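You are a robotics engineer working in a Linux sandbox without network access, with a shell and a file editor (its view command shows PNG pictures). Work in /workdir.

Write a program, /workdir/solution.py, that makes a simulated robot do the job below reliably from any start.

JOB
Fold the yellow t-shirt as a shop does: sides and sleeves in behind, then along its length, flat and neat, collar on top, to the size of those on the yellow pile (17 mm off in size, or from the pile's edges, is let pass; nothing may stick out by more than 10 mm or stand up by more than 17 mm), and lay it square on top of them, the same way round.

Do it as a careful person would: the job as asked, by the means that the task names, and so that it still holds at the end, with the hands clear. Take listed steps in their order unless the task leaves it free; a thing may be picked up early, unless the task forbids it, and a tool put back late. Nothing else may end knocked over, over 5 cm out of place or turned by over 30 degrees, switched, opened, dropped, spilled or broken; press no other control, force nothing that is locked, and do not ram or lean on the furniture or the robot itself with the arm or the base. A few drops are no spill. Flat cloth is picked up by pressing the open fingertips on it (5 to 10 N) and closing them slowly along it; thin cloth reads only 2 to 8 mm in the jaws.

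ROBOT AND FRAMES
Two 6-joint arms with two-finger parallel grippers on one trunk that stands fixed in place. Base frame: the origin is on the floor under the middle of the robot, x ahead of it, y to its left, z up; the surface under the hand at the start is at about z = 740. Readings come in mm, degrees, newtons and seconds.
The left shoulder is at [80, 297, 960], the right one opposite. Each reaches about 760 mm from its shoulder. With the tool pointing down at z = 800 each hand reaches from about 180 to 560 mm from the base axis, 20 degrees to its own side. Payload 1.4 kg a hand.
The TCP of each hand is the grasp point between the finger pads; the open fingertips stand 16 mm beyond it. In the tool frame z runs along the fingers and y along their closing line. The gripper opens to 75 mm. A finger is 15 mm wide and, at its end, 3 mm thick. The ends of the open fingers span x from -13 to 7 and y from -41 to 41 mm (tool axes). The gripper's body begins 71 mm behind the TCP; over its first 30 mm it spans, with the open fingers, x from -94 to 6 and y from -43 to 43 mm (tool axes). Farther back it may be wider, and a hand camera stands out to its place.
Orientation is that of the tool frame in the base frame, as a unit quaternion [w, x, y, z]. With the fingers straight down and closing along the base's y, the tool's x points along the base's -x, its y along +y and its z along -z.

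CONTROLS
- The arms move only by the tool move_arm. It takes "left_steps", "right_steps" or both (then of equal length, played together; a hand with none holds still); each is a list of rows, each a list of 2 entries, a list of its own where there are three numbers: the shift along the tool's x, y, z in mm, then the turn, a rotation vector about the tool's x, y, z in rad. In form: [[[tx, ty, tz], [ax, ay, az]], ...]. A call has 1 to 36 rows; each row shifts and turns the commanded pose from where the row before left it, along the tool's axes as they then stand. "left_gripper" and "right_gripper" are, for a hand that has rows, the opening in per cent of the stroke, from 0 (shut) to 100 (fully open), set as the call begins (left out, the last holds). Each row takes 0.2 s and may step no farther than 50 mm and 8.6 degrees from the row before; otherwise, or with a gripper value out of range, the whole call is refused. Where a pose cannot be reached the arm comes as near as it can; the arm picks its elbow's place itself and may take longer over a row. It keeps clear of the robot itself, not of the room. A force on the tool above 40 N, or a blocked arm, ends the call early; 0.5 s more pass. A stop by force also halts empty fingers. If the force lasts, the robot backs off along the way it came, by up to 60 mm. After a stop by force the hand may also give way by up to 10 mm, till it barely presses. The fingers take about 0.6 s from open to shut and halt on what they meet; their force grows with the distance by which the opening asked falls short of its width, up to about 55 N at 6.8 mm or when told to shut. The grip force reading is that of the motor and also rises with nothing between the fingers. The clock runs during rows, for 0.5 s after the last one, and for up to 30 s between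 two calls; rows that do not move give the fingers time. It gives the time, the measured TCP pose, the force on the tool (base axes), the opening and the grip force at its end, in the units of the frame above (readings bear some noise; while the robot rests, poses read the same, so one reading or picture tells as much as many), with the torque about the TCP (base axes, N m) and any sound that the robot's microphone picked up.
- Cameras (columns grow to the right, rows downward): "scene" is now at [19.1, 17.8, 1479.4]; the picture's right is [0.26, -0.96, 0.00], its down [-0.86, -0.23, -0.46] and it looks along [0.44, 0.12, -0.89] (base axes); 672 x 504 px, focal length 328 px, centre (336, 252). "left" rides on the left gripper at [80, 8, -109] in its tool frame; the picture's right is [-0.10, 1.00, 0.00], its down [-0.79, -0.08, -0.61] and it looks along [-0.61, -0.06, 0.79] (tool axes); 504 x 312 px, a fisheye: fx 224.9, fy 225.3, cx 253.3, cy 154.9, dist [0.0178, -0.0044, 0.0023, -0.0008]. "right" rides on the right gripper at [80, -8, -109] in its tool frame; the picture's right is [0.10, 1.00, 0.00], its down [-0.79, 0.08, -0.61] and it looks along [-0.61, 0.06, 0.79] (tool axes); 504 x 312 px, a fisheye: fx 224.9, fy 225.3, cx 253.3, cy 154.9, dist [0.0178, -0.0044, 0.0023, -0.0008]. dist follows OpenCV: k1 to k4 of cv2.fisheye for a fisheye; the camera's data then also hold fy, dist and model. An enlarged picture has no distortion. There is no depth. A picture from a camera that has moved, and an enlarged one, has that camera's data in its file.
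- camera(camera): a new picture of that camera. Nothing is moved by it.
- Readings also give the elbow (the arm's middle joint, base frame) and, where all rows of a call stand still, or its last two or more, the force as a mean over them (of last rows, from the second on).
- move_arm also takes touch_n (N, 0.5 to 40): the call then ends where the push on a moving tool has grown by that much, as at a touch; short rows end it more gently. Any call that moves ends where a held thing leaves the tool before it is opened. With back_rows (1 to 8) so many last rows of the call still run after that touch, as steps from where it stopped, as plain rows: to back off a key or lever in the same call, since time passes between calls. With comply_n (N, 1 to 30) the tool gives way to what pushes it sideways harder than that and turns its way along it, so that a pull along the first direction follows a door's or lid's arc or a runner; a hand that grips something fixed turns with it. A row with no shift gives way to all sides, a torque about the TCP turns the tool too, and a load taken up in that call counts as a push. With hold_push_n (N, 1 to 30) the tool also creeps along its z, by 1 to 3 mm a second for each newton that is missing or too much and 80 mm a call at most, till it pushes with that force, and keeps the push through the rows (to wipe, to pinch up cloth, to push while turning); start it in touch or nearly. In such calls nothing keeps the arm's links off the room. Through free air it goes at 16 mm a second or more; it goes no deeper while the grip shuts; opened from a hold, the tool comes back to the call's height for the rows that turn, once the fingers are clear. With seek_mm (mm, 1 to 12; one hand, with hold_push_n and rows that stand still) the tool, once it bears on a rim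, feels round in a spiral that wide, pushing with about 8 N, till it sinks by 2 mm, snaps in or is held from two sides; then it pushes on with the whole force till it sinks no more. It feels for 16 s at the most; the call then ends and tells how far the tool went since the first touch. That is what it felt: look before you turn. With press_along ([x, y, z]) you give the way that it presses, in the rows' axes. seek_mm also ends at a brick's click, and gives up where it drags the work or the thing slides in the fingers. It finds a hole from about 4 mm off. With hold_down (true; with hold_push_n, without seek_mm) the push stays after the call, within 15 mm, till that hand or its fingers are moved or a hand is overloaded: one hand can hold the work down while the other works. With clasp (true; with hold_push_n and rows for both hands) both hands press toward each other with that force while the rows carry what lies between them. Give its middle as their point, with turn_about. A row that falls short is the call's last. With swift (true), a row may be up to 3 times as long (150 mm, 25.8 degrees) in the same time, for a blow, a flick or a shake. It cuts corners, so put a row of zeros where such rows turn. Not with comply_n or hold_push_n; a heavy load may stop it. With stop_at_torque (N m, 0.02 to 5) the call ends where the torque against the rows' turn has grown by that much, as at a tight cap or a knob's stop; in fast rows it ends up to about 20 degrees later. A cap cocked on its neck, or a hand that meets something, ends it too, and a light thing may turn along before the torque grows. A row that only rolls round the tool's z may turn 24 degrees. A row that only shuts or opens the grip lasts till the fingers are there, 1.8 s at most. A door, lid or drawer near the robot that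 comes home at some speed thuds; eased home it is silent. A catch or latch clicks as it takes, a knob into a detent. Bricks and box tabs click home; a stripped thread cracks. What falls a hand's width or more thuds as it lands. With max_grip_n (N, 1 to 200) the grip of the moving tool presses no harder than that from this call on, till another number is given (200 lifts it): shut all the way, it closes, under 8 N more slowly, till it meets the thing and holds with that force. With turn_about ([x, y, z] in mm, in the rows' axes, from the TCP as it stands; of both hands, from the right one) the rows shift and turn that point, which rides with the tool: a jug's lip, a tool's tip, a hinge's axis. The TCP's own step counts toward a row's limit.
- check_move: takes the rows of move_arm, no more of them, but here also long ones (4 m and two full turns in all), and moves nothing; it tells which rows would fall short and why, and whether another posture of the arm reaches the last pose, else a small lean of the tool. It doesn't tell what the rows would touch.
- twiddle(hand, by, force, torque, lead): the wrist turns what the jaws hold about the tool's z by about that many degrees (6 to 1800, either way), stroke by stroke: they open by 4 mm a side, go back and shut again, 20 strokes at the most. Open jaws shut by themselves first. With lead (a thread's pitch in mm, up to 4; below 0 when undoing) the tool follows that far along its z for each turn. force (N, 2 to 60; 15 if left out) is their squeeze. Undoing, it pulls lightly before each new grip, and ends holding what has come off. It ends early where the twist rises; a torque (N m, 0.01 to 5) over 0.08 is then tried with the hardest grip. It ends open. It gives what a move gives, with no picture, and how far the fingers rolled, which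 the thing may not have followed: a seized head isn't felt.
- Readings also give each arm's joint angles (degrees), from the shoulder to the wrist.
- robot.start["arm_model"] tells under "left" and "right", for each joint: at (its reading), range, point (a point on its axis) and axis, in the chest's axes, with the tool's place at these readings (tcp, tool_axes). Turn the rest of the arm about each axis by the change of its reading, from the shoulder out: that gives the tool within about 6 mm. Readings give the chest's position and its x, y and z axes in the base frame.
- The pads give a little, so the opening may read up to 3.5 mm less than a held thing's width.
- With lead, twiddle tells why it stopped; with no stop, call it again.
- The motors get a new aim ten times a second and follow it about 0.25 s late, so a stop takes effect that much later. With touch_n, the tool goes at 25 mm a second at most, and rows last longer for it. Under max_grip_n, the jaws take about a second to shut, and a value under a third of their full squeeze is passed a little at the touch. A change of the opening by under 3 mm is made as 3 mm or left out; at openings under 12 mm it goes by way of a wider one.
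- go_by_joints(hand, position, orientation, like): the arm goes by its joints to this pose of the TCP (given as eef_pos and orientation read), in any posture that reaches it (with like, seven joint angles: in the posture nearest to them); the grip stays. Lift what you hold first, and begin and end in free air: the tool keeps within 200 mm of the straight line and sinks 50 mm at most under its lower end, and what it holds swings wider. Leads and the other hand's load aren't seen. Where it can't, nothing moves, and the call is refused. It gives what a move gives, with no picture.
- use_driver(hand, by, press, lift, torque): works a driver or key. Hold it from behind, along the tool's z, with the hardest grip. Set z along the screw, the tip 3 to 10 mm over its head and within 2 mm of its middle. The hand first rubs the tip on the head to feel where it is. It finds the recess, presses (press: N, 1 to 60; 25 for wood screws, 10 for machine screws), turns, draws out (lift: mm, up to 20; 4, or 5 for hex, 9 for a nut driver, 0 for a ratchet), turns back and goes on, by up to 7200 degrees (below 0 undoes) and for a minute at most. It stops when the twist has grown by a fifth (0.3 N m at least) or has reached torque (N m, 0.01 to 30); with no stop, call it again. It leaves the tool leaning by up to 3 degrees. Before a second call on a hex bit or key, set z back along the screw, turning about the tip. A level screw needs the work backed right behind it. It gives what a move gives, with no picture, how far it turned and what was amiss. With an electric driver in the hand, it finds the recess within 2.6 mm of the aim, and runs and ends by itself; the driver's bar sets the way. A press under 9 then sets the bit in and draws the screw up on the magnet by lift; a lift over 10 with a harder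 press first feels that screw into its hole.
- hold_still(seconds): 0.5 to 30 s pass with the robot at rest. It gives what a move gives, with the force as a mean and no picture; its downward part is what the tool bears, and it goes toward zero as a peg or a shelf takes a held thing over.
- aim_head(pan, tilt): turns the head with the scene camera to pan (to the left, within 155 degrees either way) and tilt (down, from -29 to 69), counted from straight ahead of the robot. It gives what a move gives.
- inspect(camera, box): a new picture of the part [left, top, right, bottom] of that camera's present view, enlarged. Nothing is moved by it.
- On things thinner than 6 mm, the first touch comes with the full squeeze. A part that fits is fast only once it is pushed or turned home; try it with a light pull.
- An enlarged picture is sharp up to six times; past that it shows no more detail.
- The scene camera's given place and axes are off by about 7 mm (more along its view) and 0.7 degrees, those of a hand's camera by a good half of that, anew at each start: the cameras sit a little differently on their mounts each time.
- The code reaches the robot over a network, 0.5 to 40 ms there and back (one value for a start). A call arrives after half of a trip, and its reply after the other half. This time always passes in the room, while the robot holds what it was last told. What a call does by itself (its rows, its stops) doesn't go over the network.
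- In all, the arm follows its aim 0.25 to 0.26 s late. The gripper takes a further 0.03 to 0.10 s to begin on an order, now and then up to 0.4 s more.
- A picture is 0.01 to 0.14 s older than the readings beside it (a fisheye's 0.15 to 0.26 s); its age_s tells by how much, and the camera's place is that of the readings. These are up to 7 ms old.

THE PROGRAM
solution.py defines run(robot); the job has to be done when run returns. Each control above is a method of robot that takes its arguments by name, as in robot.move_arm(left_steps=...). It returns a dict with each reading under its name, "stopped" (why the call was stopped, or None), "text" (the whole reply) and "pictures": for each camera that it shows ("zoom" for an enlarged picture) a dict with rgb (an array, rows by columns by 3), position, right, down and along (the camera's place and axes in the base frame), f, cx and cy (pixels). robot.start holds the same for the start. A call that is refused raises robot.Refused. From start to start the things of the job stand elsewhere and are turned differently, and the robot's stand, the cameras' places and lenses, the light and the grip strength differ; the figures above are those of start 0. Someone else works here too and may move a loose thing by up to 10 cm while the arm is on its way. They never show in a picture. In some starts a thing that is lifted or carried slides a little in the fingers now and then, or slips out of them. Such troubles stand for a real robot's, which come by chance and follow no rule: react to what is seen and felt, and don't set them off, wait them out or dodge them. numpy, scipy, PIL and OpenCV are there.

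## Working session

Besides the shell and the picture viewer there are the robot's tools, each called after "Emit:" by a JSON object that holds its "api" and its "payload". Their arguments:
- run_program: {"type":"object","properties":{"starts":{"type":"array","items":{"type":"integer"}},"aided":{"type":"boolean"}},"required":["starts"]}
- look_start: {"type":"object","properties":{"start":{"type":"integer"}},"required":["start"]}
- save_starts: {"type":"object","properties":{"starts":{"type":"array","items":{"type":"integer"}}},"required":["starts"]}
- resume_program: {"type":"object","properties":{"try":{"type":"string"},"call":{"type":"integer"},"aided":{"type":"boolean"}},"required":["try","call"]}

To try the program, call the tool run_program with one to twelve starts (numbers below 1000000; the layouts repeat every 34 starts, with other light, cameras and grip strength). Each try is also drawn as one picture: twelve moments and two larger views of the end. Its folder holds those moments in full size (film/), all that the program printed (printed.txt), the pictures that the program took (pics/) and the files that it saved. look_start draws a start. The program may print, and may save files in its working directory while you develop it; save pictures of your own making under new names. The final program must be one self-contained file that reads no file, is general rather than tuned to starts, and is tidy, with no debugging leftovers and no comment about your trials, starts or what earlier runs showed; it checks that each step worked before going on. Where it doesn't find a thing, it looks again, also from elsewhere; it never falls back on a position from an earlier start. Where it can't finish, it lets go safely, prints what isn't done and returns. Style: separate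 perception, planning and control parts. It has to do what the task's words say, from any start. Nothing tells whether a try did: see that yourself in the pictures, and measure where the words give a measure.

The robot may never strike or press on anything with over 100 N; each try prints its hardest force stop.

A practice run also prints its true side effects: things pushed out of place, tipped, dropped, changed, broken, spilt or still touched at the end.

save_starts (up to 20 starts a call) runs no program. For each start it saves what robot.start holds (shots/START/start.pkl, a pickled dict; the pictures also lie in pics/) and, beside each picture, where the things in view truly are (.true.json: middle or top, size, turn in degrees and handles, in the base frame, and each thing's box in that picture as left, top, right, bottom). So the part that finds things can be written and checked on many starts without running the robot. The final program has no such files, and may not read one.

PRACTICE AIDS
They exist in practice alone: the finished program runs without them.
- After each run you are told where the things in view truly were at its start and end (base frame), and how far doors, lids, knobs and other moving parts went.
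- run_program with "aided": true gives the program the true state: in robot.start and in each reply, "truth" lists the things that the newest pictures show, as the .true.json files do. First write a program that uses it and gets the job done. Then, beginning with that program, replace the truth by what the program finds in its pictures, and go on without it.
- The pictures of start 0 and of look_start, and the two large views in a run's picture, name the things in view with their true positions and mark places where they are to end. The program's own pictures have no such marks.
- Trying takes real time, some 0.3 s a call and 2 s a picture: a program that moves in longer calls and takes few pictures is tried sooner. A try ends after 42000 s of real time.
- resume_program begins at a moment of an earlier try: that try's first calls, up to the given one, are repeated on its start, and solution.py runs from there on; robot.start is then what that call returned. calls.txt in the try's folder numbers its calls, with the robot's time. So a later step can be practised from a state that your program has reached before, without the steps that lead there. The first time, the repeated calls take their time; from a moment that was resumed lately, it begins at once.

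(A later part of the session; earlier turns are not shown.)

```bash
cd /workdir/dev; cat f2.py f3.py
```

```text
# ---------------------------------------------------------------- planning: the arms

HANDS = ("left", "right")
OTHER = {"left": "right", "right": "left"}
SIDE = {"left": 1, "right": -1}
UP = np.array([0.0, 0.0, 1.0])
TIP, TIP_HALF_WIDTH = np.array([-2.0, 0.0, 16.0]), 8.0      # the middle of the fingers' ends, in tool axes
JOINT_LIMITS = np.radians([[-130, 130], [-60, 105], [34, 152], [-81, 81], [12, 168], [-112, 112]])
JOINT_STEP = 0.25                                           # the most that a joint turns in one row
# Balls (link, x, y, z, radius) that hold an arm: upper arm, forearm, wrist and hand, each in its own axes.
ARM_BALLS = np.array([[0, 0, 0, 0, 50], [0, 65, 0, 2, 44], [0, 132, 0, 0, 50], [0, 201, 0, 0, 48], [0, 280, 0, 2, 60],
                      [1, 61, 0, 26, 46], [1, 31, 0, 58, 85], [1, 115, 0, 10, 40], [1, 162, 0, 0, 30],
                      [1, 211, 0, 18, 42], [1, 250, 0, -22, 39], [2, 14, 0, -2, 49], [2, 96, 0, 24, 35],
                      [3, 85, 0, -118, 18], [3, 40, 0, -115, 10], [3, -85, 53, -64, 15], [3, -85, -53, -64, 15],
                      [3, -46, 0, -159, 32], [3, -44, 0, -100, 35], [3, -15, 45, -48, 15], [3, -15, -45, -48, 15],
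                      [3, -3, 30, 0, 10], [3, -3, -30, 0, 10]])
# Balls (x, y, z, radius; tool axes) that must stay off the table: the camera, the gripper's body and the wrist.
HAND_BALLS = np.array([[80, 0, -109, 27], [40, 0, -115, 12], [-88, 37, -80, 10], [-88, -37, -80, 10],
                       [0, 37, -80, 10], [0, -37, -80, 10], [-44, 0, -140, 45], [-44, 0, -205, 52]], float)
ARM_GAP, PLATE_GAP, SHOULDER_GAP = 38.0, 18.0, 68.0       # the last from the shoulder's upright axis


def quaternion_matrix(q):
    return Rot.from_quat([q[1], q[2], q[3], q[0]]).as_matrix()


def cross(a, b):
    return a[..., [1, 2, 0]] * b[..., [2, 0, 1]] - a[..., [2, 0, 1]] * b[..., [1, 2, 0]]


def ball_gaps(a, b):
    return np.linalg.norm(a[:, None] - b[None], axis=2) - ARM_BALLS[:, 4, None] - ARM_BALLS[:, 4]


@dataclass
class Goal:
    """Where the fingertips are to be, and how the hand should stand.

    The jaws close across the heading. Lean points the fingers along the heading; tilt raises the left finger.
    Slack 0 holds tilt and heading fast, slack 1 lets them yield to the reach; the lean always yields.
    A firm goal (1) keeps an edge that was pinched at this lean pointing along the heading, whatever else yields.
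    All of the hand but the fingers stays over the floor.
    """
    tip: np.ndarray
    heading: float
    lean: float = 0.0
    tilt: float = 0.0
    slack: float = 0.0
    floor: float = TABLE_Z
    firm: float = 0.0

    def toward(self, other, share):
        return Goal(*(a + (b - a) * share for a, b in zip(astuple(self), astuple(other))))

    def but(self, shift=(0, 0, 0), **changes):
        return replace(self, tip=self.tip + np.asarray(shift, float), **changes)

    def rows_to(self, other, step):
        """How many rows the way to the other goal takes, at this many mm a row."""
        turn = np.abs(np.subtract(astuple(other)[1:4], astuple(self)[1:4])).max()
        return max(1, int(np.ceil(max(np.linalg.norm(other.tip - self.tip) / step, turn / 6) - 0.05)))


class Chain:
    """One arm's joints and links."""

    JOINTS = [0, 1, 3, 4, 5, 6]

    def __init__(self, start, hand):
        model = start["arm_model"][hand]
        chest_axes, chest = np.array(start["chest axes"]), np.array(start["chest position"])
        self.zero = np.radians(np.array(model["at"])[self.JOINTS])
        self.points = np.array(model["point"])[self.JOINTS] @ chest_axes + chest
        axes = np.array(model["axis"])[self.JOINTS] @ chest_axes
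        self.axes = axes / np.linalg.norm(axes, axis=1, keepdims=True)
        self.tcp = np.array(start[hand + "_eef_pos"], float)
        self.tool = quaternion_matrix(start[hand + "_orientation"])
        self.side, self.base = SIDE[hand], self.points[0, :2]
        self.shoulder = np.array([[*self.base, PLATE[1, 2]], [*self.base, PLATE[1, 2] + 120]])
        self.shift, self.offsets = np.zeros(3), np.zeros(6)      # of the true arm from the one that is read

    def forward(self, q, shift=0.0):
        """TCP, tool axes, and a point on and the axis of each joint."""
        turn, place, points, axes = np.eye(3), np.zeros(3) + shift, [], []
        for axis, point, angle in zip(self.axes, self.points, q - self.zero):
            points.append(turn @ point + place)
            axes.append(turn @ axis)
            turn = turn @ cv2.Rodrigues(axis * angle)[0]
            place = points[-1] - turn @ point
        return turn @ self.tcp + place, turn @ self.tool, np.array(points), np.array(axes)

    def tip(self, q):
        tcp, tool, _, _ = self.forward(q, self.shift)
        return tcp + tool @ TIP - UP * TIP_HALF_WIDTH * abs(tool[2, 0])

    def goal(self, q, like):
        """The goal that this posture fulfils, otherwise like the given one."""
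        tool = self.forward(q)[1]
        heading = like.heading + wrap(np.degrees(np.arctan2(-tool[0, 1], tool[1, 1])) - like.heading)
        return replace(like, tip=self.tip(q), heading=heading, lean=np.degrees(np.arctan2(-tool[2, 0], -tool[2, 2])),
                       tilt=np.degrees(np.arcsin(tool[2, 1])))

    def balls(self, q):
        """The centres of the ARM_BALLS, as the robot itself reckons them."""
        tcp, tool, points, axes = self.forward(q - self.offsets)
        along = np.diff(points[1:5], axis=0)
        along /= np.linalg.norm(along, axis=1, keepdims=True)
        frames = np.r_[np.stack([along, np.tile(axes[1], (3, 1)), cross(along, axes[1])], -1), [tool]]
        link = ARM_BALLS[:, 0]
        return np.r_[points[1:4], [tcp]][link] + np.einsum("kij,kj->ki", frames[link], ARM_BALLS[:, 1:4])

    def _goal_misses(self, q, goal):
        """Pairs of a weighted miss and its slope: of the fingertips' place, the hand's stance, and the floor."""
        tcp, tool, points, axes = self.forward(q, self.shift)
        end = tcp + tool @ TIP
        yield from zip((end - UP * TIP_HALF_WIDTH * abs(tool[2, 0]) - goal.tip) / 0.3, cross(axes, end - points).T / 0.3)
        ahead, left = np.r_[direction(goal.heading), 0], np.r_[direction(goal.heading + 90), 0]
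        tilt, lean = np.radians(goal.tilt), np.radians(goal.lean)
        upright = UP * np.cos(tilt) - left * np.sin(tilt)
        if goal.firm > 0.5:
            edge = tool[:, 2] * np.sin(lean) - tool[:, 0] * np.cos(lean)
            right_angles = (tool[:, 1], upright, 6), (edge, left, 1), (edge, UP, 5)
        else:
            right_angles = ((tool[:, 1], upright, 0.7 + 14 * goal.slack), (tool[:, 1], ahead, 3 + 12 * goal.slack),
                            (tool[:, 2], ahead * np.cos(lean) + upright * np.sin(lean), 15))
        for axis, normal, give in right_angles:
            yield axis @ normal / np.radians(give), cross(axes, axis) @ normal / np.radians(give)
        centres = tcp + HAND_BALLS[:, :3] @ tool.T
        for centre, room in zip(centres, centres[:, 2] - goal.floor - HAND_BALLS[:, 3] - 10):
            if room < 0:
                yield room, cross(axes, centre - points) @ UP

    def _robot_misses(self, q, other, before, caution):
        """Pairs of a weighted miss and its slope: of the joints' limits, and the gaps to the trunk and the other arm."""
        beyond = q - self.offsets - np.clip(q - self.offsets, *(JOINT_LIMITS + caution * np.radians([3, -3])).T)
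        if before is not None:
            beyond += q - np.clip(q, before - JOINT_STEP, before + JOINT_STEP)
        yield from zip(beyond / 0.005, np.diag(beyond != 0) / 0.005)
        tcp, _, points, axes = self.forward(q, self.shift)
        if other is None and tcp[0] > 360:
            return
        own = self.balls(q)
        for box, gap in (PLATE, PLATE_GAP), (self.shoulder, SHOULDER_GAP):
            ways = own - np.clip(own, *box)
            ways[~ways.any(1)] = (1e-3, 0, 0)
            rooms = np.linalg.norm(ways, axis=1) - ARM_BALLS[:, 4] - gap - 8 * caution
            for i in np.nonzero((rooms < 0) & (ARM_BALLS[:, 0] == 3))[0]:
                yield rooms[i], cross(axes, own[i] - points) @ ways[i] / np.linalg.norm(ways[i])
        if other is not None:
            rooms = ball_gaps(own, other) - ARM_GAP - 12 * caution
            for i in np.nonzero(rooms.min(1) < 0)[0]:
                way, moving = own[i] - other[rooms[i].argmin()], np.arange(6) < (2, 3, 4, 6)[ARM_BALLS[i, 0]]
                yield rooms[i].min() / 2, cross(axes, own[i] - points) @ way / np.linalg.norm(way) * moving / 2

    def _rough_posture(self, goal):
        toward = bearing(goal.tip[:2] - self.base)
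        roll = np.clip(wrap(goal.heading - toward), -105, 105)
        return np.radians([toward * np.sign(self.axes[0, 2]), 35, 95, 40, 90, roll * self.side])

    def solve(self, goal, q=None, other=None, before=None, caution=0):
        """The posture that best meets the goal, and its cost (under 10 is good).

        It keeps clear of the other arm's balls, the more so with caution, and within a row of the posture before.
        """
        q, damping, step = self._rough_posture(goal) if q is None else q, 2.0, np.ones(6)
        for _ in range(60):
            pairs = [*self._goal_misses(q, goal), *self._robot_misses(q, other, before, caution)]
            misses, slopes = map(np.array, zip(*pairs))
            if np.abs(step).max() < 3e-4:
                break
            step = -np.linalg.solve(slopes.T @ slopes + damping * np.eye(6), slopes.T @ misses)
            step *= min(1.0, 0.15 / (np.abs(step).max() + 1e-12))
            q, damping = q + step, damping * 1.18
        return q, float(misses @ misses)

    def cost(self, goals):
        """How hard it is to meet these goals one after the other."""
        q, total = None, 0.0
        for goal in goals:
            q, cost = self.solve(goal, q)
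            total += cost
        return total


def solve_both(chains, goals, postures, steady=False, caution=0):
    """The postures with those of the hands that have goals renewed, clear of each other. Steady: within one row."""
    before, postures = postures if steady else {}, dict(postures)
    for hand, goal in goals.items():
        postures[hand], cost = chains[hand].solve(goal, postures.get(hand), None, before.get(hand), caution)
        hard(cost, hand, goal, postures[hand])
    for turn in range(4):
        balls = {hand: chains[hand].balls(postures[hand]) for hand in HANDS}
        if ball_gaps(*balls.values()).min() > ARM_GAP - 4 + 12 * caution:
            break
        for i, (hand, goal) in enumerate(goals.items()):
            clear, _ = chains[hand].solve(goal, postures[hand], balls[OTHER[hand]], before.get(hand), caution)
            halfway = len(goals) > 1 and turn == i == 0
            postures[hand] = (clear + postures[hand]) / 2 if halfway else clear
            balls[hand] = chains[hand].balls(postures[hand])
    return postures


# ---------------------------------------------------------------- planning: the cloth

PARK = {"left": Goal(np.array([150.0, 540, 1000]), 70, 10, slack=1),
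        "right": Goal(np.array([90.0, -540, 1000]), -82, 10, slack=1)}
THINNEST, THICKEST = 0.8, 13.0      # what the jaws read with cloth between them
BOTH_LAYERS = 2.55                  # and at least with the shirt's front and back
GYRATION = 80.0                     # the folded shirt's radius of gyration
SWING_PIVOT = (-20, 0)              # what it turns about if its collar end is pulled aside
SKEWS = {0: 0, 18: 5, 27: 6.5, 35: 8}      # how far askew a tow may end, and what that is reckoned to cost


def above(xy, height):
    return np.r_[xy, TABLE_Z + height]


@dataclass
class Pinch:
    """How cloth is taken up: the open fingertips press on it at the goal, and close."""
    goal: Goal
    opening: float = 40.0
    scoop: np.ndarray = None        # how the hand shifts while they close, if it is steered then
    least: float = THINNEST         # a thinner hold lacks a layer
    deeper: tuple = (0, 0, 0)       # how the goal shifts after a miss,
    wider: float = 6.0              # and how the opening grows
    thick: bool = False             # the fingers come down on many layers
    clear: tuple = (0, 0, 0)        # the way aside that frees a finger from under them

    def again(self):
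        return replace(self, goal=self.goal.but(self.deeper), opening=self.opening + self.wider,
                       least=0.96 * self.least)


@dataclass
class Hold:
    """A pinch that has taken, and how the hand then stood."""
    pinch: Pinch
    stance: Goal

    @property
    def xy(self):
        return self.stance.tip[:2]

    def finger(self, side):
        """Where the left (side 1) or right (side -1) finger came down."""
        goal = self.pinch.goal
        return goal.tip[:2] + side * self.pinch.opening / 2 * direction(goal.heading + 90)


class Turn:
    """Turns the open shirt on the table, held at the ends of a diagonal, till its collar points to the right."""

    stage = OPEN
    ANGLE, HEIGHT, DIAGONAL, STEPS = -84.0, 6.0, -42.0, 6
    SPOTS = {"left": [(30, 135)], "right": [(362, -165), (325, -205), (280, -185), (230, -135)]}
    LEANS = {"left": 5, "right": 20}

    def __init__(self, shirt, pile, chains):
        self.start, self.end = shirt.frame, self._place(shirt)
        self.frames = self._frames(pile)
        self.pinches = {hand: Pinch(self._easiest_goal(shirt, hand, chains[hand])) for hand in HANDS}
        self.pinches["left"].least = BOTH_LAYERS
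        self.away = [{hand: UP * 55 for hand in HANDS}]

    @classmethod
    def _place(cls, shirt):
        return Frame.through(OPEN_MIDDLE, (np.clip(shirt.frame.put(OPEN_MIDDLE)[0], 470, 490), 165), cls.ANGLE)

    @classmethod
    def is_needed(cls, shirt):
        off = np.linalg.norm(cls._place(shirt).put(OPEN_MIDDLE) - shirt.frame.put(OPEN_MIDDLE))
        return off > 70 or abs(shirt.frame.angle - cls.ANGLE) > 14

    def _frames(self, pile):
        """The shirt's places on its way: it is shifted mostly along the held diagonal, and keeps off the pile."""
        angles = np.linspace(self.start.angle, self.end.angle, self.STEPS + 1)
        ways = direction((angles[1:] + angles[:-1]) / 2 + self.DIAGONAL).T
        ease = [np.outer(way, way) + 0.12 * np.eye(2) for way in ways]
        rim, edge = cKDTree(along_outline(pile.put(rectangle(-6, 223, 95)), 10)), along_outline(OPEN_OUTLINE, 10)
        frames, middle = [self.start], self.start.put(OPEN_MIDDLE)
        for i, angle in enumerate(angles[1:-1]):
            middle = middle + ease[i] @ np.linalg.solve(sum(ease[i:]), self.end.put(OPEN_MIDDLE) - middle)
            places = [Frame.through(OPEN_MIDDLE, middle + (0, aside), angle) for aside in range(0, 121, 6)]
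            frames.append(next((frame for frame in places if rim.query(frame.put(edge))[0].min() > 30), places[-1]))
            middle = frames[-1].put(OPEN_MIDDLE)
        return frames + [self.end]

    def _way(self, goal):
        """The goals of a hand that starts at this one."""
< truncated lines 293-468 >
..._(self, packet, start, end, side, at, on_pile):
        """One finger comes down on the cloth; the other, beside it and lower, slides under it as the jaws close."""
        self.start, self.end, self.side = start, end, side
        self.ground, tilt, scoop = self.ON_PILE if on_pile else self.ON_TABLE
        half, rise = (self.OPENING / 2 + np.array([0, 3])) * direction(tilt)
        tip = np.r_[start.at(at, packet.side_at(side, at) - side * (half - self.OUTSIDE)), self.ground + rise]
        self.pinches = {"right": Pinch(Goal(tip, start.angle, 10, -side * tilt, floor=self.ground + 36), self.OPENING,
                                       scoop=np.r_[-side * scoop * start.v, 0.7 * (2 - rise)], least=4.3,
                                       deeper=np.r_[2 * side * start.v, 0] * on_pile, wider=4 * on_pile, thick=True,
                                       clear=np.r_[30 * side * start.v, 0])}
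        self.away = [{"right": np.r_[side * out * end.v, up]} for out, up in ((10, 25), (48, 80))]

    def _holding(self, hold, xy, z, angle, tilt):
        """The hand's goal while the held edge runs at this angle."""
        heading = hold.stance.heading + angle - self.start.angle
        return {"right": Goal(np.r_[xy, z], heading, hold.stance.lean, -self.side * tilt, floor=self.ground + 16, firm=1)}


def arc_frame(start, end, share):
    """The frame that far along the one steady curve which leads from start to end."""
    turn, chord = wrap(end.angle - start.angle), end.origin - start.origin
    length = share * np.linalg.norm(chord) * np.sinc(share * turn / 360) / np.sinc(turn / 360)
    return Frame(start.origin + length * direction(bearing(chord) + turn * (share - 1) / 2), start.angle + share * turn)


class Slide(EdgePull):
    """Pulls the folded shirt along one steady curve, low over the table or the pile."""

    def __init__(self, packet, start, end, side, at, on_pile):
        super().__init__(packet, start, end, side, at, on_pile)
        self.lift, self.tilt, self.step = (10, 10, 10) if on_pile else (21, 18, 24)

    def route(self, hold):
        grip, z = self.start.local(hold.xy), hold.stance.tip[2] + self.lift
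        count = int(np.linalg.norm(self.end.put(grip) - hold.xy) / self.step) + 1
        frames = [arc_frame(self.start, self.end, share) for share in np.linspace(0, 1, count + 1)]
        heights = [z] * count + [min(z, hold.stance.tip[2] + 13)]
        return [self._holding(hold, frame.put(grip), height, frame.angle, self.tilt) for frame, height in zip(frames, heights)]


class Steering:
    """Finds the hand's path onto the pile along which the tail, following like a trailer, comes to its place too."""

    GRIP, TAIL = (50, -70), (200, 68)      # the corner by which the folded shirt is towed, and the one across from it
    SAG, SPAN = (-17, 9), 213.0            # how far from the grip the hanging cloth is in effect held; its length
    ASIDE = (-8, -8)                       # how far beside the shirt's place the tow aims
    HEIGHTS = (14, 26, 40, 58, 280, 330, 410), (58, 76, 96, 100, 100, 76, 24)      # by the distance left
    SHARES = np.linspace(0, 1, 25)
    BOWS = np.array([(a, b) for a in np.arange(-150, 151, 15.0) for b in np.arange(-180, 91, 10.0)])

    def __init__(self, place, base, grip=GRIP):
        self.end, self.base, grip = place.moved(self.ASIDE), base, np.add(grip, self.SAG)
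        self.goal, self.tail_goal, self.diagonal = self.end.put(grip), self.end.put(self.TAIL), bearing(self.TAIL - grip)

    def left(self, hand):
        return np.linalg.norm(hand - self.goal, axis=-1)

    def trail(self, paths, tail, drift=1):
        """Where the tail is at each point of the hand's paths. The lifted corner makes it drift to one side."""
        tails, left = [np.broadcast_to(tail, paths[:, 0].shape)], self.left(paths[:, 1:])
        rise = np.interp(left, *self.HEIGHTS) - np.interp(left, (15, 190), (52, -18))
        reaches = np.sqrt(self.SPAN ** 2 - rise ** 2)
        steps = np.linalg.norm(np.diff(paths, axis=1), axis=2)
        turns = drift * np.interp(left, (170, 210), (-2.5, -12)) * steps / reaches
        for hand, reach, turn in zip(paths.swapaxes(0, 1)[1:], reaches.T, turns.T):
            way = tails[-1] - hand
            tails.append(hand + (np.minimum(reach, np.linalg.norm(way, axis=1)) * direction(bearing(way) + turn)).T)
        return np.stack(tails, 1)

    def steer(self, hand, tail):
        """The best of many bowed paths, and its cost. A pull too far off the diagonal would crease the shirt."""
        s, chord = self.SHARES[:, None], self.goal - hand
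        bows = self.BOWS * min(np.linalg.norm(chord) / 250, 1) ** 0.5
        offsets = 3 * s * (1 - s) * (bows[:, None, :1] * (1 - s) + bows[:, None, 1:] * s)
        paths = hand + s * chord + offsets * direction(bearing(chord) - 90)
        tails, steps = self.trail(paths, tail), np.diff(paths, axis=1)
        slip = wrap(bearing(steps) - bearing(paths - tails)[:, :-1])
        allowed = np.interp(self.left(paths[:, 1:]), (10, 50), (5, 30))
        strain = ((slip + 8) / 22) ** 2 + ((slip - np.clip(slip, -32, allowed)) / 6) ** 2
        overreach = np.maximum(np.linalg.norm(paths - self.base, axis=2).max(1) - 575, 0)
        miss = (tails[:, -1] - self.tail_goal) @ direction(self.end.angle + self.diagonal + 90)
        costs = (miss / 3.5) ** 2 + (strain * np.linalg.norm(steps, axis=2)).sum(1) / 150 + (overreach / 8) ** 2
        probe(self, miss=miss[costs.argmin()], slip=slip[costs.argmin(), ::4], bows=bows[costs.argmin()], over=overreach[costs.argmin()])
        return paths[costs.argmin()], float(costs.min())

    def cost(self, start):
        """How hard it is to tow the shirt from this frame."""
        return self.steer(start.put(self.GRIP), start.put(self.TAIL))[1]


class Tow(EdgePull):
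    """Draws the folded shirt onto the pile by a corner, lifted high enough not to push the pile along."""

    LOOKS, LAST = (210, 165, 125, 90), (58, 40, 26, 14)      # distances left: for looks at the tail, and at the end
    PARALLAX = (5, 1.5)                                      # how far the print of the held shirt seems to lie off

    def __init__(self, packet, start, place, base, on_pile):
        self.place, self.steering, self.hold, self.angle = place, Steering(place, base), None, start.angle
        super().__init__(packet, start, self.steering.end, -1, Steering.GRIP[0], on_pile)

    @staticmethod
    def near_tail(u, v):
        return (np.abs(u - Steering.TAIL[0]) < 75) & (v > 10)

    def _goal(self, xy, height):
        return self._holding(self.hold, xy, TABLE_Z + height, self.angle, np.interp(height, (24, 58), (18, 24)))

    def begin(self, hold):
        """The route that lifts the corner, and the distances left at which the legs of the tow end."""
        self.hold, grip = hold, self.start.local(hold.xy)
        self.steering = Steering(self.place, self.steering.base, grip)
        hand = self.start.put(grip + Steering.SAG)
        left = self.steering.left(hand)
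        heights = hold.stance.tip[2] - TABLE_Z + 15, np.interp(left, *Steering.HEIGHTS)
        note(f"  tow grip {grip} left {left:.0f} turn {self.end.angle - self.start.angle:.0f} clamp {hold.stance.heading - self.start.angle:.0f} {hold.stance.lean:.0f}")
        onward = hand + 8 * direction(self.start.angle + self.steering.diagonal + 180)
        return ([self._goal(hand, heights[0]), self._goal(onward, max(heights))],
                [look for look in self.LOOKS if look < left - 30] + [self.LAST[-1]])

    def leg(self, hand, shirt, until):
        """The route till this distance is left, and the frame in which the tail is then expected."""
        steering, tail = self.steering, shirt.put(Steering.TAIL)
        path, cost = steering.steer(hand, tail)
        note(f"  leg to {until} hand {self.end.local(hand) - self.end.local(steering.goal)} tail {self.end.local(tail) - Steering.TAIL} dist {np.linalg.norm(tail - hand):.0f} cost {cost:.1f} {steering.probe}")
        left = np.minimum.accumulate(steering.left(path))
        tails = steering.trail(path[None], tail)[0]
        swing = np.unwrap(bearing(steering.trail(path[None], tail, drift=0)[0] - path), period=360)
        swing -= swing[0]
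        angles = self.angle + swing + steering.SHARES * wrap(self.end.angle - self.angle - swing[-1])
        first = max(until, self.LAST[0])
        marks = np.r_[np.linspace(left[0], first, int(max(left[0] - first, 0) / 24) + 2)[1:], self.LAST[1:]]
        route = []
        for mark in marks[(marks >= until) & (marks < max(left[0], until + 1))]:
            *points, self.angle = (np.interp(-mark, -left, values) for values in (*path.T, *tails.T, angles))
            hand, tail = np.reshape(points, (2, 2))
            route.append(self._goal(hand, np.interp(mark, *Steering.HEIGHTS)))
        angle = self.angle + wrap(bearing(tail - hand) - steering.diagonal - self.angle)
        return route, Frame.through(Steering.TAIL, tail, angle)

    def lying(self, hand):
        """The shirt's frame if it was let go with the hand here."""
        return Frame.through(Steering.GRIP, hand, self.angle)

    def finish(self, hand, printed):
        """The last pull along the diagonal, by what the print (if it was seen) shows to be missing."""
        way = -direction(self.steering.diagonal)
        off = offset(printed, self.end)[0] - self.PARALLAX if printed else -self.LAST[-1] * way
        length = np.clip(-(off * way) @ (2, 1) / (way ** 2 @ (2, 1)), 0, 35)
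        note(f"  finish off {off} pull {length:.0f}")
        return [self._goal(hand + length * rotated(way, self.end.angle), Steering.HEIGHTS[1][0])]


def gap_between(a, b):
    """The room between two folded shirts, below zero where they overlap."""
    rim = a.put(along_outline(PACKET.outline, 10))
    beyond = np.abs(b.local(rim) - FOLDED_MIDDLE) - (FOLDED_LENGTH / 2, FOLDED_WIDTH / 2)
    return np.where(beyond.max(1) < 0, beyond.max(1), np.linalg.norm(np.maximum(beyond, 0), axis=1)).min()


def pull_point(start, end, v=-55.0):
    """Where along the line v the folded shirt has to be pulled to follow the steady curve from start to end."""
    turn, chord = wrap(end.angle - start.angle), end.put(FOLDED_MIDDLE) - start.put(FOLDED_MIDDLE)
    ahead, aside = direction(bearing(chord) - start.angle - turn / 2)
    lever = GYRATION ** 2 * np.radians(turn) / (np.linalg.norm(chord) + 1e-6)
    return FOLDED_MIDDLE[0] + lever * aside + (v + lever * ahead) * ahead / min(aside, -0.05)


def tow_starts(start, place, steering):
    """Frames close beside the pile that the folded shirt can be slid to, and then be towed from."""
    for turn in range(-10, 46, 5):
        for way in range(30, 101, 7):
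            for distance in range(200, 400, 10):
                grip = steering.goal + distance * direction(steering.end.angle + way)
                frame = Frame.through(Steering.GRIP, grip, steering.end.angle + turn)
                passing = (gap_between(arc_frame(start, frame, share), place) > 14 for share in (0.7, 0.8, 0.9))
                if gap_between(frame, place) > 22 and all(passing):
                    yield frame
                    break


def plan_approach(packet, place, base, eagerness):
    """The tow to this place on the pile, or the slide that has to come before it. Eagerness counts for the tow.

    Where the arm can't reach far enough for a tow that ends square, it ends askew: so that one more pull, at the
    collar's end, swings the shirt into its place.
    """
    options, start = [], packet.frame
    for skew, bother in SKEWS.items():
        if options and min(cost for cost, _ in options) < bother - eagerness:
            break
        aim = place.moved((0, 0), skew, SWING_PIVOT)
        steering = Steering(aim, base)
        options.append((bother + steering.cost(start) - eagerness, Tow(packet, start, aim, base, False)))
        probe(options[-1][1], skew=skew, cost=options[-1][0])
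        for frame in tow_starts(start, place, steering):
            wanted = pull_point(start, frame)
            at = np.clip(wanted, 45, 160)
            reaches = np.linalg.norm(frame.put([(at, -55), Steering.GRIP]) - base, axis=1)
            overreach = (np.maximum(reaches - (600, 530), 0) / (15, 30)) ** 2
            near_robot = max(230 - frame.put(PACKET.outline)[:, 0].min(), 0)
            cost = bother + steering.cost(frame) + overreach.sum() + near_robot / 10 + min(abs(wanted - at) / 15, 4)
            options.append((cost, Slide(packet, start, frame, -1, at, False)))
            probe(options[-1][1], skew=skew, at=at, cost=cost, **steering.probe)
    return min(options, key=lambda option: option[0])[1]


def misfit(shift, turn):
    """How far the folded shirt's ends and sides lie from the pile's, if it is off by this shift and turn."""
    return np.abs(shift) + 0.3 * np.multiply.outer(np.abs(np.radians(turn)), (FOLDED_WIDTH, FOLDED_LENGTH))


def offset(frame, place):
    """The shift of the folded shirt's middle from its place, and its turn."""
    return place.local(frame.put(FOLDED_MIDDLE)) - FOLDED_MIDDLE, wrap(frame.angle - place.angle)


def plan_nudge(packet, start, place, base, give=5.0):
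    """The slide on the pile that best squares the shirt up, or else a tow. The held edge gives before the rest follows."""
    (shift, turn), lengths, options = offset(start, place), np.arange(0, 101.0), []
    for side in 1, -1:
        for at in range(50, 171, 5):
            lever = np.array([at - FOLDED_MIDDLE[0], 60 * side])
            for slant in np.linspace(0, 1, 6):
                way = 90 * side + slant * wrap(bearing(lever) - 90 * side)
                turns = lengths * np.degrees(lever @ direction(way - 90)) / GYRATION ** 2
                ways = direction(way + turn + turns / 2).T
                costs = np.linalg.norm(misfit(shift + lengths[:, None] * ways, turn + turns), 4, axis=1) + 0.03 * lengths
                i = costs.argmin()
                end = place.moved(shift + (lengths[i] + give) * ways[i], turn + turns[i], FOLDED_MIDDLE)
                options.append((costs[i], end, side, at))
    cost, end, side, at = min(options, key=lambda option: option[0])
    if cost < 40:
        return Slide(packet, start, end, side, at, True)
    on_pile = (np.abs(offset(start.moved((-62, -94)), place)[0]) < (115, 95)).all()
    return Tow(packet, start, place, base, on_pile)


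def place_on(pile, packet):
    """The frame in which the folded shirt lies square on the pile."""
    return Frame.through((np.clip(packet.length, 220, 240) / 2, 0), pile.put(PILE_MIDDLE), pile.angle)


def plan_overlook(pile, chain):
    """The goal from which the right hand's camera sees all of the pile between the open fingers."""
    goal = Goal(np.r_[pile.at(65, -18), PILE_TOP_Z + 185], pile.angle, -10, slack=0.3)
    lean = chain.goal(chain.solve(goal)[0], goal).lean
    return goal.but(np.r_[-np.clip(3 * (lean - goal.lean), 0, 70) * pile.u, 0])
```

```bash
cd /workdir/dev; sed -n 262,400p f1.py
```

```text
        rows, columns = np.nonzero((cloth[a] != cloth[b]) & usable[a])
        found = np.c_[columns, rows].astype(float)
        first, second = yellow[a][rows, columns], yellow[b][rows, columns]
        found[:, axis] += (level - first) / (second - first)
        pixels.append(found)
    rays = camera.local_rays(np.vstack(pixels))
    return rays[rays @ camera.axes[2] < -0.15]


def register(camera, field, z, prior, pivot):
    """Move the camera till the cloth edges that it sees lie on those of the distance field.

    Gives the move, its covariance, and which edge points then agree.
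    """
    rays = edge_rays(camera)
    rays = rays[np.abs(GRID.sample(field, camera.hit(rays, z))) < 80]
    rays = rays[::max(1, len(rays) // 500)]
    change, belief = np.zeros(6), np.linalg.inv(prior)
    if len(rays) < 30:
        return change, prior, np.zeros(1, bool)

    def gaps(move):
        return GRID.sample(field, camera.moved(move, pivot).hit(rays, z))

    for width in (40, 30, 20, 14, 10, 7, 5, 4, 3, 2.5, 2, 2, 2):
        gap = gaps(change)
        slope = np.array([(gaps(change + step) - gap) / step.sum() for step in np.diag([0.3] * 3 + [0.001] * 3)]).T
        noise = np.maximum(np.linalg.norm(slope[:, 3:], axis=1) / camera.focal[0], 1.0)
        weight = 1 / (1 + (gap / noise / width) ** 2) ** 2 / (2 * noise * width) ** 2
        normal = slope.T @ (weight[:, None] * slope) + belief
        change = change - np.linalg.solve(normal, slope.T @ (weight * gap) + belief @ change)
    return change, np.linalg.inv(normal), np.abs(gap) < 2.5 * noise


def steadied(camera, earlier, pile):
    """A hand's camera, moved till the table round the pile lies as in an earlier picture from about the same place."""
    pixels = np.stack(np.meshgrid(np.arange(12, 492, 3), np.arange(12, 300, 3)), -1).reshape(-1, 2)
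    rays = earlier.local_rays(pixels)
    rim = earlier.pixels(along_outline(pile.put(rectangle(-70, 300, 165)), 20), PILE_TOP_Z)
    off_pile = np.array([cv2.pointPolygonTest(rim, (float(x), float(y)), False) < 0 for x, y in pixels])
    off_fingers = (np.abs(pixels[:, 0] - 260) > 170) | (pixels[:, 1] < 105)
    usable = off_pile & off_fingers & (rays[:, 2] > np.cos(np.radians(58))) & (rays @ earlier.axes[2] < -0.3)
    if usable.sum() < 300:
        return camera
    columns, rows = pixels[usable].T
    points = np.c_[earlier.hit(rays[usable], TABLE_Z), np.full(usable.sum(), TABLE_Z)]
    move, freedom = np.zeros(6), np.r_[6, 6, 6, [0.04] * 3]
    for blur in 10, 4, 1.5:
        then, now = (brightness(rgb, blur) - brightness(rgb, 3 * blur) for rgb in (earlier.rgb, camera.rgb))
        wanted = then[rows, columns]

        def gaps(x):
            at = camera.moved(x * freedom, camera.position).project(points)
            seen = ndimage.map_coordinates(now, at.T[::-1], order=1, mode="nearest")
            return np.r_[3 * (seen - wanted) / (wanted.std() + 1e-3), x]

        move = least_squares(gaps, move, loss="soft_l1", max_nfev=20).x
    note(f"  steadied {(move * freedom)[:3]} {np.degrees((move * freedom)[3:])} n {usable.sum()}")
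    return camera.moved(move * freedom, camera.position) if np.abs(move).max() < 5 else camera


def fingertip_pixel(camera, expected):
    """The point of the dark finger near the expected pixel, or None where it doesn't stand out."""
    left, top = np.round(expected).astype(int) - 24
    window = brightness(camera.rgb, 0.7)[top:top + 60, left:left + 49]
    finger, ground = np.percentile(window[-15:], 10), np.percentile(window[:8], 10)
    labels, _ = ndimage.label(window < (finger + ground) / 2)
    if ground < 1.7 * finger + 10 or not labels[-1].any():
        return None
    rows, columns = np.nonzero(labels == np.bincount(labels[-1])[1:].argmax() + 1)
    point = rows <= rows.min() + 2
    if rows.min() < 3 or point.sum() > 24:
        return None
    return np.array([columns[point].mean() + left, rows.min() + top])


class View:
    """A picture (of the polygon) redrawn from above, as if all that it shows lay at height z."""

    def __init__(self, camera, z, polygon=None):
        self.camera, self.z, self.polygon, self.pixels = camera, z, polygon, camera.pixels(GRID.xy, z)
        self.seen = self.render(np.ones(camera.rgb.shape[:2], np.float32)) > 0.999
        yellow = self.render(yellowness(camera.rgb))
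        colour = cv2.GaussianBlur(self.render(camera.rgb.astype(np.float32)), (0, 0), 2)
        lit = colour.max(2) > 45
        cloth = (yellow > cloth_level(yellow[lit])) & lit & (colour[..., 1] > 0.56 * colour[..., 0])
        self.cloth = ndimage.binary_fill_holes(ndimage.binary_opening(cloth, iterations=2))

    def render(self, image):
        return cv2.remap(image, self.pixels, None, cv2.INTER_LINEAR)

    def patch(self, polygon, where=True):
        """The patch of cloth that covers most of the polygon; empty if there is none."""
        labels, _ = ndimage.label(self.cloth & where)
        counts = np.bincount(labels[GRID.fill(polygon)], minlength=2)[1:]
        return (labels == counts.argmax() + 1) & (counts.max() > 500)

    def shows_all_of(self, mask):
        return self.seen[ndimage.binary_dilation(mask, iterations=3)].all()


def match_outline(evidence, outline, angles):
    """The frame in which the outline holds most of the evidence and has least of it around."""
    step, size, middle = 4, 60, (outline[:, 0].max() / 2, 0)
    coarse = cv2.resize(evidence.astype(np.float32), None, fx=1 / step, fy=1 / step, interpolation=cv2.INTER_AREA)
    coarse = cv2.copyMakeBorder(coarse, size, size, size, size, cv2.BORDER_CONSTANT, value=-0.5)
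    matches = []
    for angle in angles:
        shape = Frame((0, 0), angle).put(outline - middle)
        body = np.zeros((2 * size + 1, 2 * size + 1), np.uint8)
        cv2.fillPoly(body, [np.round(size - shape[:, ::-1] / (GRID.CELL * step)).astype(np.int32)], 1)
        rim = cv2.dilate(body, np.ones((7, 7), np.uint8)) - body
        _, score, _, place = cv2.minMaxLoc(cv2.matchTemplate(coarse, body - rim.astype(np.float32), cv2.TM_CCORR))
        matches.append((score, angle, place))
    _, angle, place = max(matches)
    return Frame.through(middle, GRID.point((np.array(place) + 0.5) * step), angle)


def find_pile(view, shirt):
    """The frame of the pile's top shirt, or None. What lies in the polygon `shirt` is left out."""
    camera = view.camera
    plate = rectangle(*PLATE[:, 0], PLATE[1, 1])
    unknown = ndimage.binary_dilation(GRID.fill(camera.seen_at(shirt, TABLE_Z, view.z)), iterations=5)
    unknown |= GRID.fill(camera.seen_at(plate, PLATE[1, 2], view.z))
    rough = match_outline(np.where(unknown, -0.1, view.cloth - 0.5), PILE_OUTLINE, range(-90, 90, 4))
    field, points = GRID.distance(view.cloth & ~unknown), along_outline(PILE_OUTLINE, 4)
    rim = rough.put(points)
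    facing = ((camera.position[:2] - rim) * outward_normals(rim, 3)).sum(1) > 0
    clear = GRID.sample(GRID.distance(unknown), rim) > 20
    if clear.mean() < 0.4:
        return None

    def gaps(x):
        """Sides that face the camera stand out from the table at their foot, and less exactly."""
        edge = Frame(x[:2], x[2]).put(points)
        edge[facing] = camera.seen_at(edge[facing], TABLE_Z + 4, view.z)
        return (GRID.sample(field, edge) * np.where(facing, 0.3, 1.0))[clear]

    x = np.r_[rough.origin, rough.angle]
```

```bash
cd /workdir/dev; sed -n 84,272p f3.py
```

```text
            places = [Frame.through(OPEN_MIDDLE, middle + (0, aside), angle) for aside in range(0, 121, 6)]
            frames.append(next((frame for frame in places if rim.query(frame.put(edge))[0].min() > 30), places[-1]))
            middle = frames[-1].put(OPEN_MIDDLE)
        return frames + [self.end]

    def _way(self, goal):
        """The goals of a hand that starts at this one."""
        spot = self.start.local(goal.tip[:2])
        return [Goal(above(frame.put(spot), self.HEIGHT), goal.heading + frame.angle - self.start.angle, goal.lean,
                     slack=0.6 * (frame is not self.start)) for frame in self.frames]

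    def _easiest_goal(self, shirt, hand, chain):
        options = []
        for spot in self.SPOTS[hand]:
            goals = [Goal(above(shirt.at(spot), 2), heading, self.LEANS[hand]) for heading in range(-100, 141, 20)]
            options.append(min(((chain.cost(self._way(goal)[::3]), goal) for goal in goals), key=lambda x: x[0]))
            note(f"  hold {hand} {spot} cost {options[-1][0]:.0f} heading {options[-1][1].heading}")
            if options[-1][0] < 25:
                break
        return min(options, key=lambda option: option[0])[1]

    def route(self, holds):
        ways = [self._way(replace(holds[hand].pinch.goal, tip=holds[hand].stance.tip)) for hand in HANDS]
        return [dict(zip(HANDS, goals)) for goals in zip(*ways)]


class Flip:
    """Lifts the shirt by the line of its first fold and lays it on its face, so that this side falls on its back."""

    stage, end = FLAPPED, Frame.through(OPEN_MIDDLE, (530, 70), -135)
    SPOTS = {"left": (26, -96), "right": (394, -99)}
    STRETCH, LEAN = 16.0, 12.0
    LAYING = ((362, 380), (362, 352), (300, 320), (215, 240), (45, 42))      # how far short of the end, and how high

    def __init__(self, shirt):
        self.start, self.aim = shirt.frame, self.end.moved((0, -27))      # the hanging cloth lands beyond the aim
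        self.pinches = {hand: Pinch(Goal(above(shirt.at(spot), 2), self.start.angle + 180, self.LEAN),
                                    least=BOTH_LAYERS, deeper=np.r_[3 * SIDE[hand] * self.start.u, 0])
                        for hand, spot in self.SPOTS.items()}
        self.away = [{hand: np.r_[12 * self.end.v, 55] for hand in HANDS}]

    def _line(self, holds, frame, height, slack=1.0):
        """Both hands on the fold's line of a shirt in this frame, holding it taut."""
        span = np.linalg.norm(holds["left"].xy - holds["right"].xy) + self.STRETCH
        spots = {"left": (26, 92), "right": (26 + span, 96)}
        return {hand: Goal(above(frame.put(spot), height), frame.angle + 180, self.LEAN, slack=slack)
                for hand, spot in spots.items()}

    def rise(self, holds):
        low, top = self.start.moved((0, -152)), self.aim.moved((0, -self.LAYING[0][0]))
        route = [{hand: hold.pinch.goal.but(np.r_[20 * self.start.v, 60], slack=0.5) for hand, hold in holds.items()}]
        for shift, turn, height in (0.15, 0.1, 190), (0.5, 0.5, 310), (1, 1, self.LAYING[0][1]):
            middle = (1 - shift) * low.put(OPEN_MIDDLE) + shift * top.put(OPEN_MIDDLE)
            frame = Frame.through(OPEN_MIDDLE, middle, (1 - turn) * low.angle + turn * top.angle)
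            route.append(self._line(holds, frame, height))
        return route

    def descent(self, holds):
        route = [self._line(holds, self.aim.moved((0, -short)), height) for short, height in self.LAYING[1:]]
        return route + [self._line(holds, self.aim, 14, 0.5)]


class SideFold:
    """Folds the second side and its sleeve over the shirt's back, to the width of the pile."""

    stage = STRIP
    WIDTHS, LENGTH = (183, 192), 400      # at the hem, and this far from it
    RIM = {"left": (16, -164.5), "right": (322, -251)}      # the hem's corner and the sleeve's end
    INSIDE, OPENING = 28.0, 42.0
    DROPS = {"left": 24.0, "right": 50.0}      # the heights at which they are let go
    RELEASE = {"left": 50.0, "right": 68.0}

    def __init__(self, shirt):
        self.start = start = shirt.frame
        self.far_edge = shirt.side_edge(start, 1, (10, self.LENGTH))
        u = np.array([0, self.LENGTH])
        hem, chest = start.at(u, np.polyval(line_fit(*self.far_edge), u) - self.WIDTHS)
        self.line = Frame(hem, start.angle + wrap(bearing(chest - hem) - start.angle))
        self.end = self.line.moved((0, FOLDED_WIDTH / 2))
        tips = {hand: above(shirt.at(spot) + (self.INSIDE - self.OPENING / 2) * start.v, 2)
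                for hand, spot in self.RIM.items()}
        self.pinches = {
            "left": Pinch(Goal(tips["left"], start.angle + 180, 8), self.OPENING, deeper=np.r_[4 * start.v, 0]),
            "right": Pinch(Goal(tips["right"], start.angle + 180, 8, -2.5), self.OPENING, least=1.85,
                           deeper=np.r_[10 * start.v, 0])}
        self.away = [{hand: np.r_[12 * start.v, 50] for hand in HANDS}]

    def _drawn_by(self, now, u):
        """How far closing the fingers has drawn the shirt toward them."""
        along, edge = now.side_edge(self.start, 1, (10, self.LENGTH))
        change = edge - np.interp(along, *self.far_edge)
        sound = np.abs(change) < 40
        note(f"  far edge moved {change[::43]}")
        return np.clip(np.polyval(line_fit(along[sound], change[sound]), u), -28, 5) if sound.sum() > 200 else 0.0

    def _arc(self, hold, drop, now):
        u, v = self.line.local(hold.finger(-1))
        radius, drawn = max(-v, 35), self._drawn_by(now, u)
        for share in 0.14, 0.32, 0.52, 0.72, 0.88, 1:
            angle = share * (np.pi - np.arcsin((drop - 18) / radius))
            height = 8 + 10 * share + (0.8 + 0.2 * share ** 3) * radius * np.sin(angle)
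            height = max(height, drop + 5) if 0.5 < share < 1 else height
            across = drawn - radius * np.cos(angle) - 3 * share - (self.OPENING / 2 + drawn) * (1 - share) ** 3
            yield replace(hold.pinch.goal, tip=above(self.line.at(u, across), height), tilt=0, slack=0.4)

    def route(self, holds, now):
        arcs = [self._arc(holds[hand], self.DROPS[hand], now) for hand in HANDS]
        return [dict(zip(HANDS, goals)) for goals in zip(*arcs)]


class LengthFold:
    """Lifts the collar end by the shoulders, draws the shirt to where there is room, and lays it over on the hem."""

    stage = PACKET
    LENGTH, DROP, RELEASE = 238.0, 55.0, 68.0      # the length along the cloth, which the bend shortens
    INSIDE, OPENING = 42.0, 54.0
    DRAWN_TO, TRAIL = np.array([220.0, -50.0]), 240.0
    SLACK = {"left": 14.0, "right": -6.0}          # how far beyond the inner finger the cloth is in effect held
    # The way over, a low roll: the share of the distance past the fold, the height, and how the end points.
    LAYING = ((-0.27, 135, 80), (-0.05, 105, 120), (0.3, 88, 160), (0.65, 74, 175), (1, DROP, 180))

    def __init__(self, strip):
        self.start, self.fold = strip.frame, strip.length - self.LENGTH
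        self.end = self._folded(self.start)
        self.across, self.pinches, self.held = {}, {}, {}
        stances = {"left": (4, 33, 6, TABLE_Z), "right": (3, 25, -3, TABLE_Z + 36)}
        for hand, (height, lean, tilt, floor) in stances.items():
            side = -SIDE[hand]
            self.across[hand] = v = np.median(strip.sides[side][1][-35:-5]) - 17.5 * side
            tip = above(self.start.at(np.interp(v, *strip.collar_end) - self.INSIDE + self.OPENING / 2, v), height)
            self.pinches[hand] = Pinch(Goal(tip, wrap(self.start.angle - 90 * side), lean, tilt, 0.02, floor), self.OPENING,
                                       scoop=np.r_[-14 * self.start.u, -2] * (hand == "left"), least=2.15,
                                       deeper=np.r_[-5 * self.start.u - 4 * side * self.start.v, 0])

    def _folded(self, hem):
        return Frame(hem.at(self.fold, 0), wrap(hem.angle + 180))

    @property
    def away(self):
        return [{hand: np.r_[10 * self.end.u + 12 * SIDE[hand] * self.end.v, 45] for hand in HANDS}]

    def _pair(self, frame, u, height, rise, spread=4.0, tilt=0.0):
        """Both hands on the collar end, which is at u in the frame and points up at the angle `rise`."""
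        goals, middle = {}, np.mean(list(self.held.values()))
        for hand, pinch in self.pinches.items():
            ahead, up = (self.held[hand] - middle) * direction(rise)
            tip = above(frame.at(u + ahead, self.across[hand] - SIDE[hand] * spread), height + up)
            goals[hand] = replace(pinch.goal, tip=tip, heading=pinch.goal.heading + wrap(frame.angle - self.start.angle),
                                  tilt=tilt * SIDE[hand], slack=0.3)
        return goals

    def draw(self, holds):
        """The route to where there is room, and the frame in which the hem's half is then expected."""
        self.held = {hand: self.start.local(hold.finger(SIDE[hand]))[0] + self.SLACK[hand]
                     for hand, hold in holds.items()}
        held = np.mean(list(self.held.values()))
        route = [self._pair(self.start, held + 20, 30, 10, 1, 3), self._pair(self.start, held + 34, 150, 40, tilt=3)]
        lifted = self.start.at(held + 34, 0)
        way = self.DRAWN_TO - lifted
        off = np.radians(wrap(self.start.angle - bearing(way)))
        for share in 0.33, 0.67, 1:
            swing = 2 * np.arctan(np.tan(off / 2) * np.exp(-share * np.linalg.norm(way) / self.TRAIL)) - off
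            frame = Frame(lifted + share * way, self.start.angle + np.degrees(swing))
            route.append(self._pair(frame, 0, 150 + 35 * share, 50, tilt=3))
        return route, frame.moved((95 - held, 0))

    def lay(self, hem):
        """The route that lays the collar end over on the hem's half, which lies in this frame."""
        self.end = self._folded(hem)
        radius = np.mean(list(self.held.values())) - self.fold
        last = np.sqrt(radius ** 2 - (self.DROP - 25) ** 2)
        route = [self._pair(hem, hem.local(self.DRAWN_TO)[0] - 12, 180, 60)]
        return route + [self._pair(hem, self.fold - share * last, height, rise) for share, height, rise in self.LAYING]


class EdgePull:
    """Pulls the folded shirt with the right hand, which holds all layers of its left (1) or right (-1) side."""

    stage = PACKET
    OPENING, OUTSIDE, RELEASE = 54.0, 11.0, 30.0
    ON_TABLE, ON_PILE = (TABLE_Z, 14, 14), (PILE_TOP_Z + 3, 6, 22)      # ground, tilt, scoop

    def __init__(self, packet, start, end, side, at, on_pile):
        """One finger comes down on the cloth; the other, beside it and lower, slides under it as the jaws close."""
        self.start, self.end, self.side = start, end, side
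        self.ground, tilt, scoop = self.ON_PILE if on_pile else self.ON_TABLE
        half, rise = (self.OPENING / 2 + np.array([0, 3])) * direction(tilt)
        tip = np.r_[start.at(at, packet.side_at(side, at) - side * (half - self.OUTSIDE)), self.ground + rise]
        self.pinches = {"right": Pinch(Goal(tip, start.angle, 10, -side * tilt, floor=self.ground + 36), self.OPENING,
```

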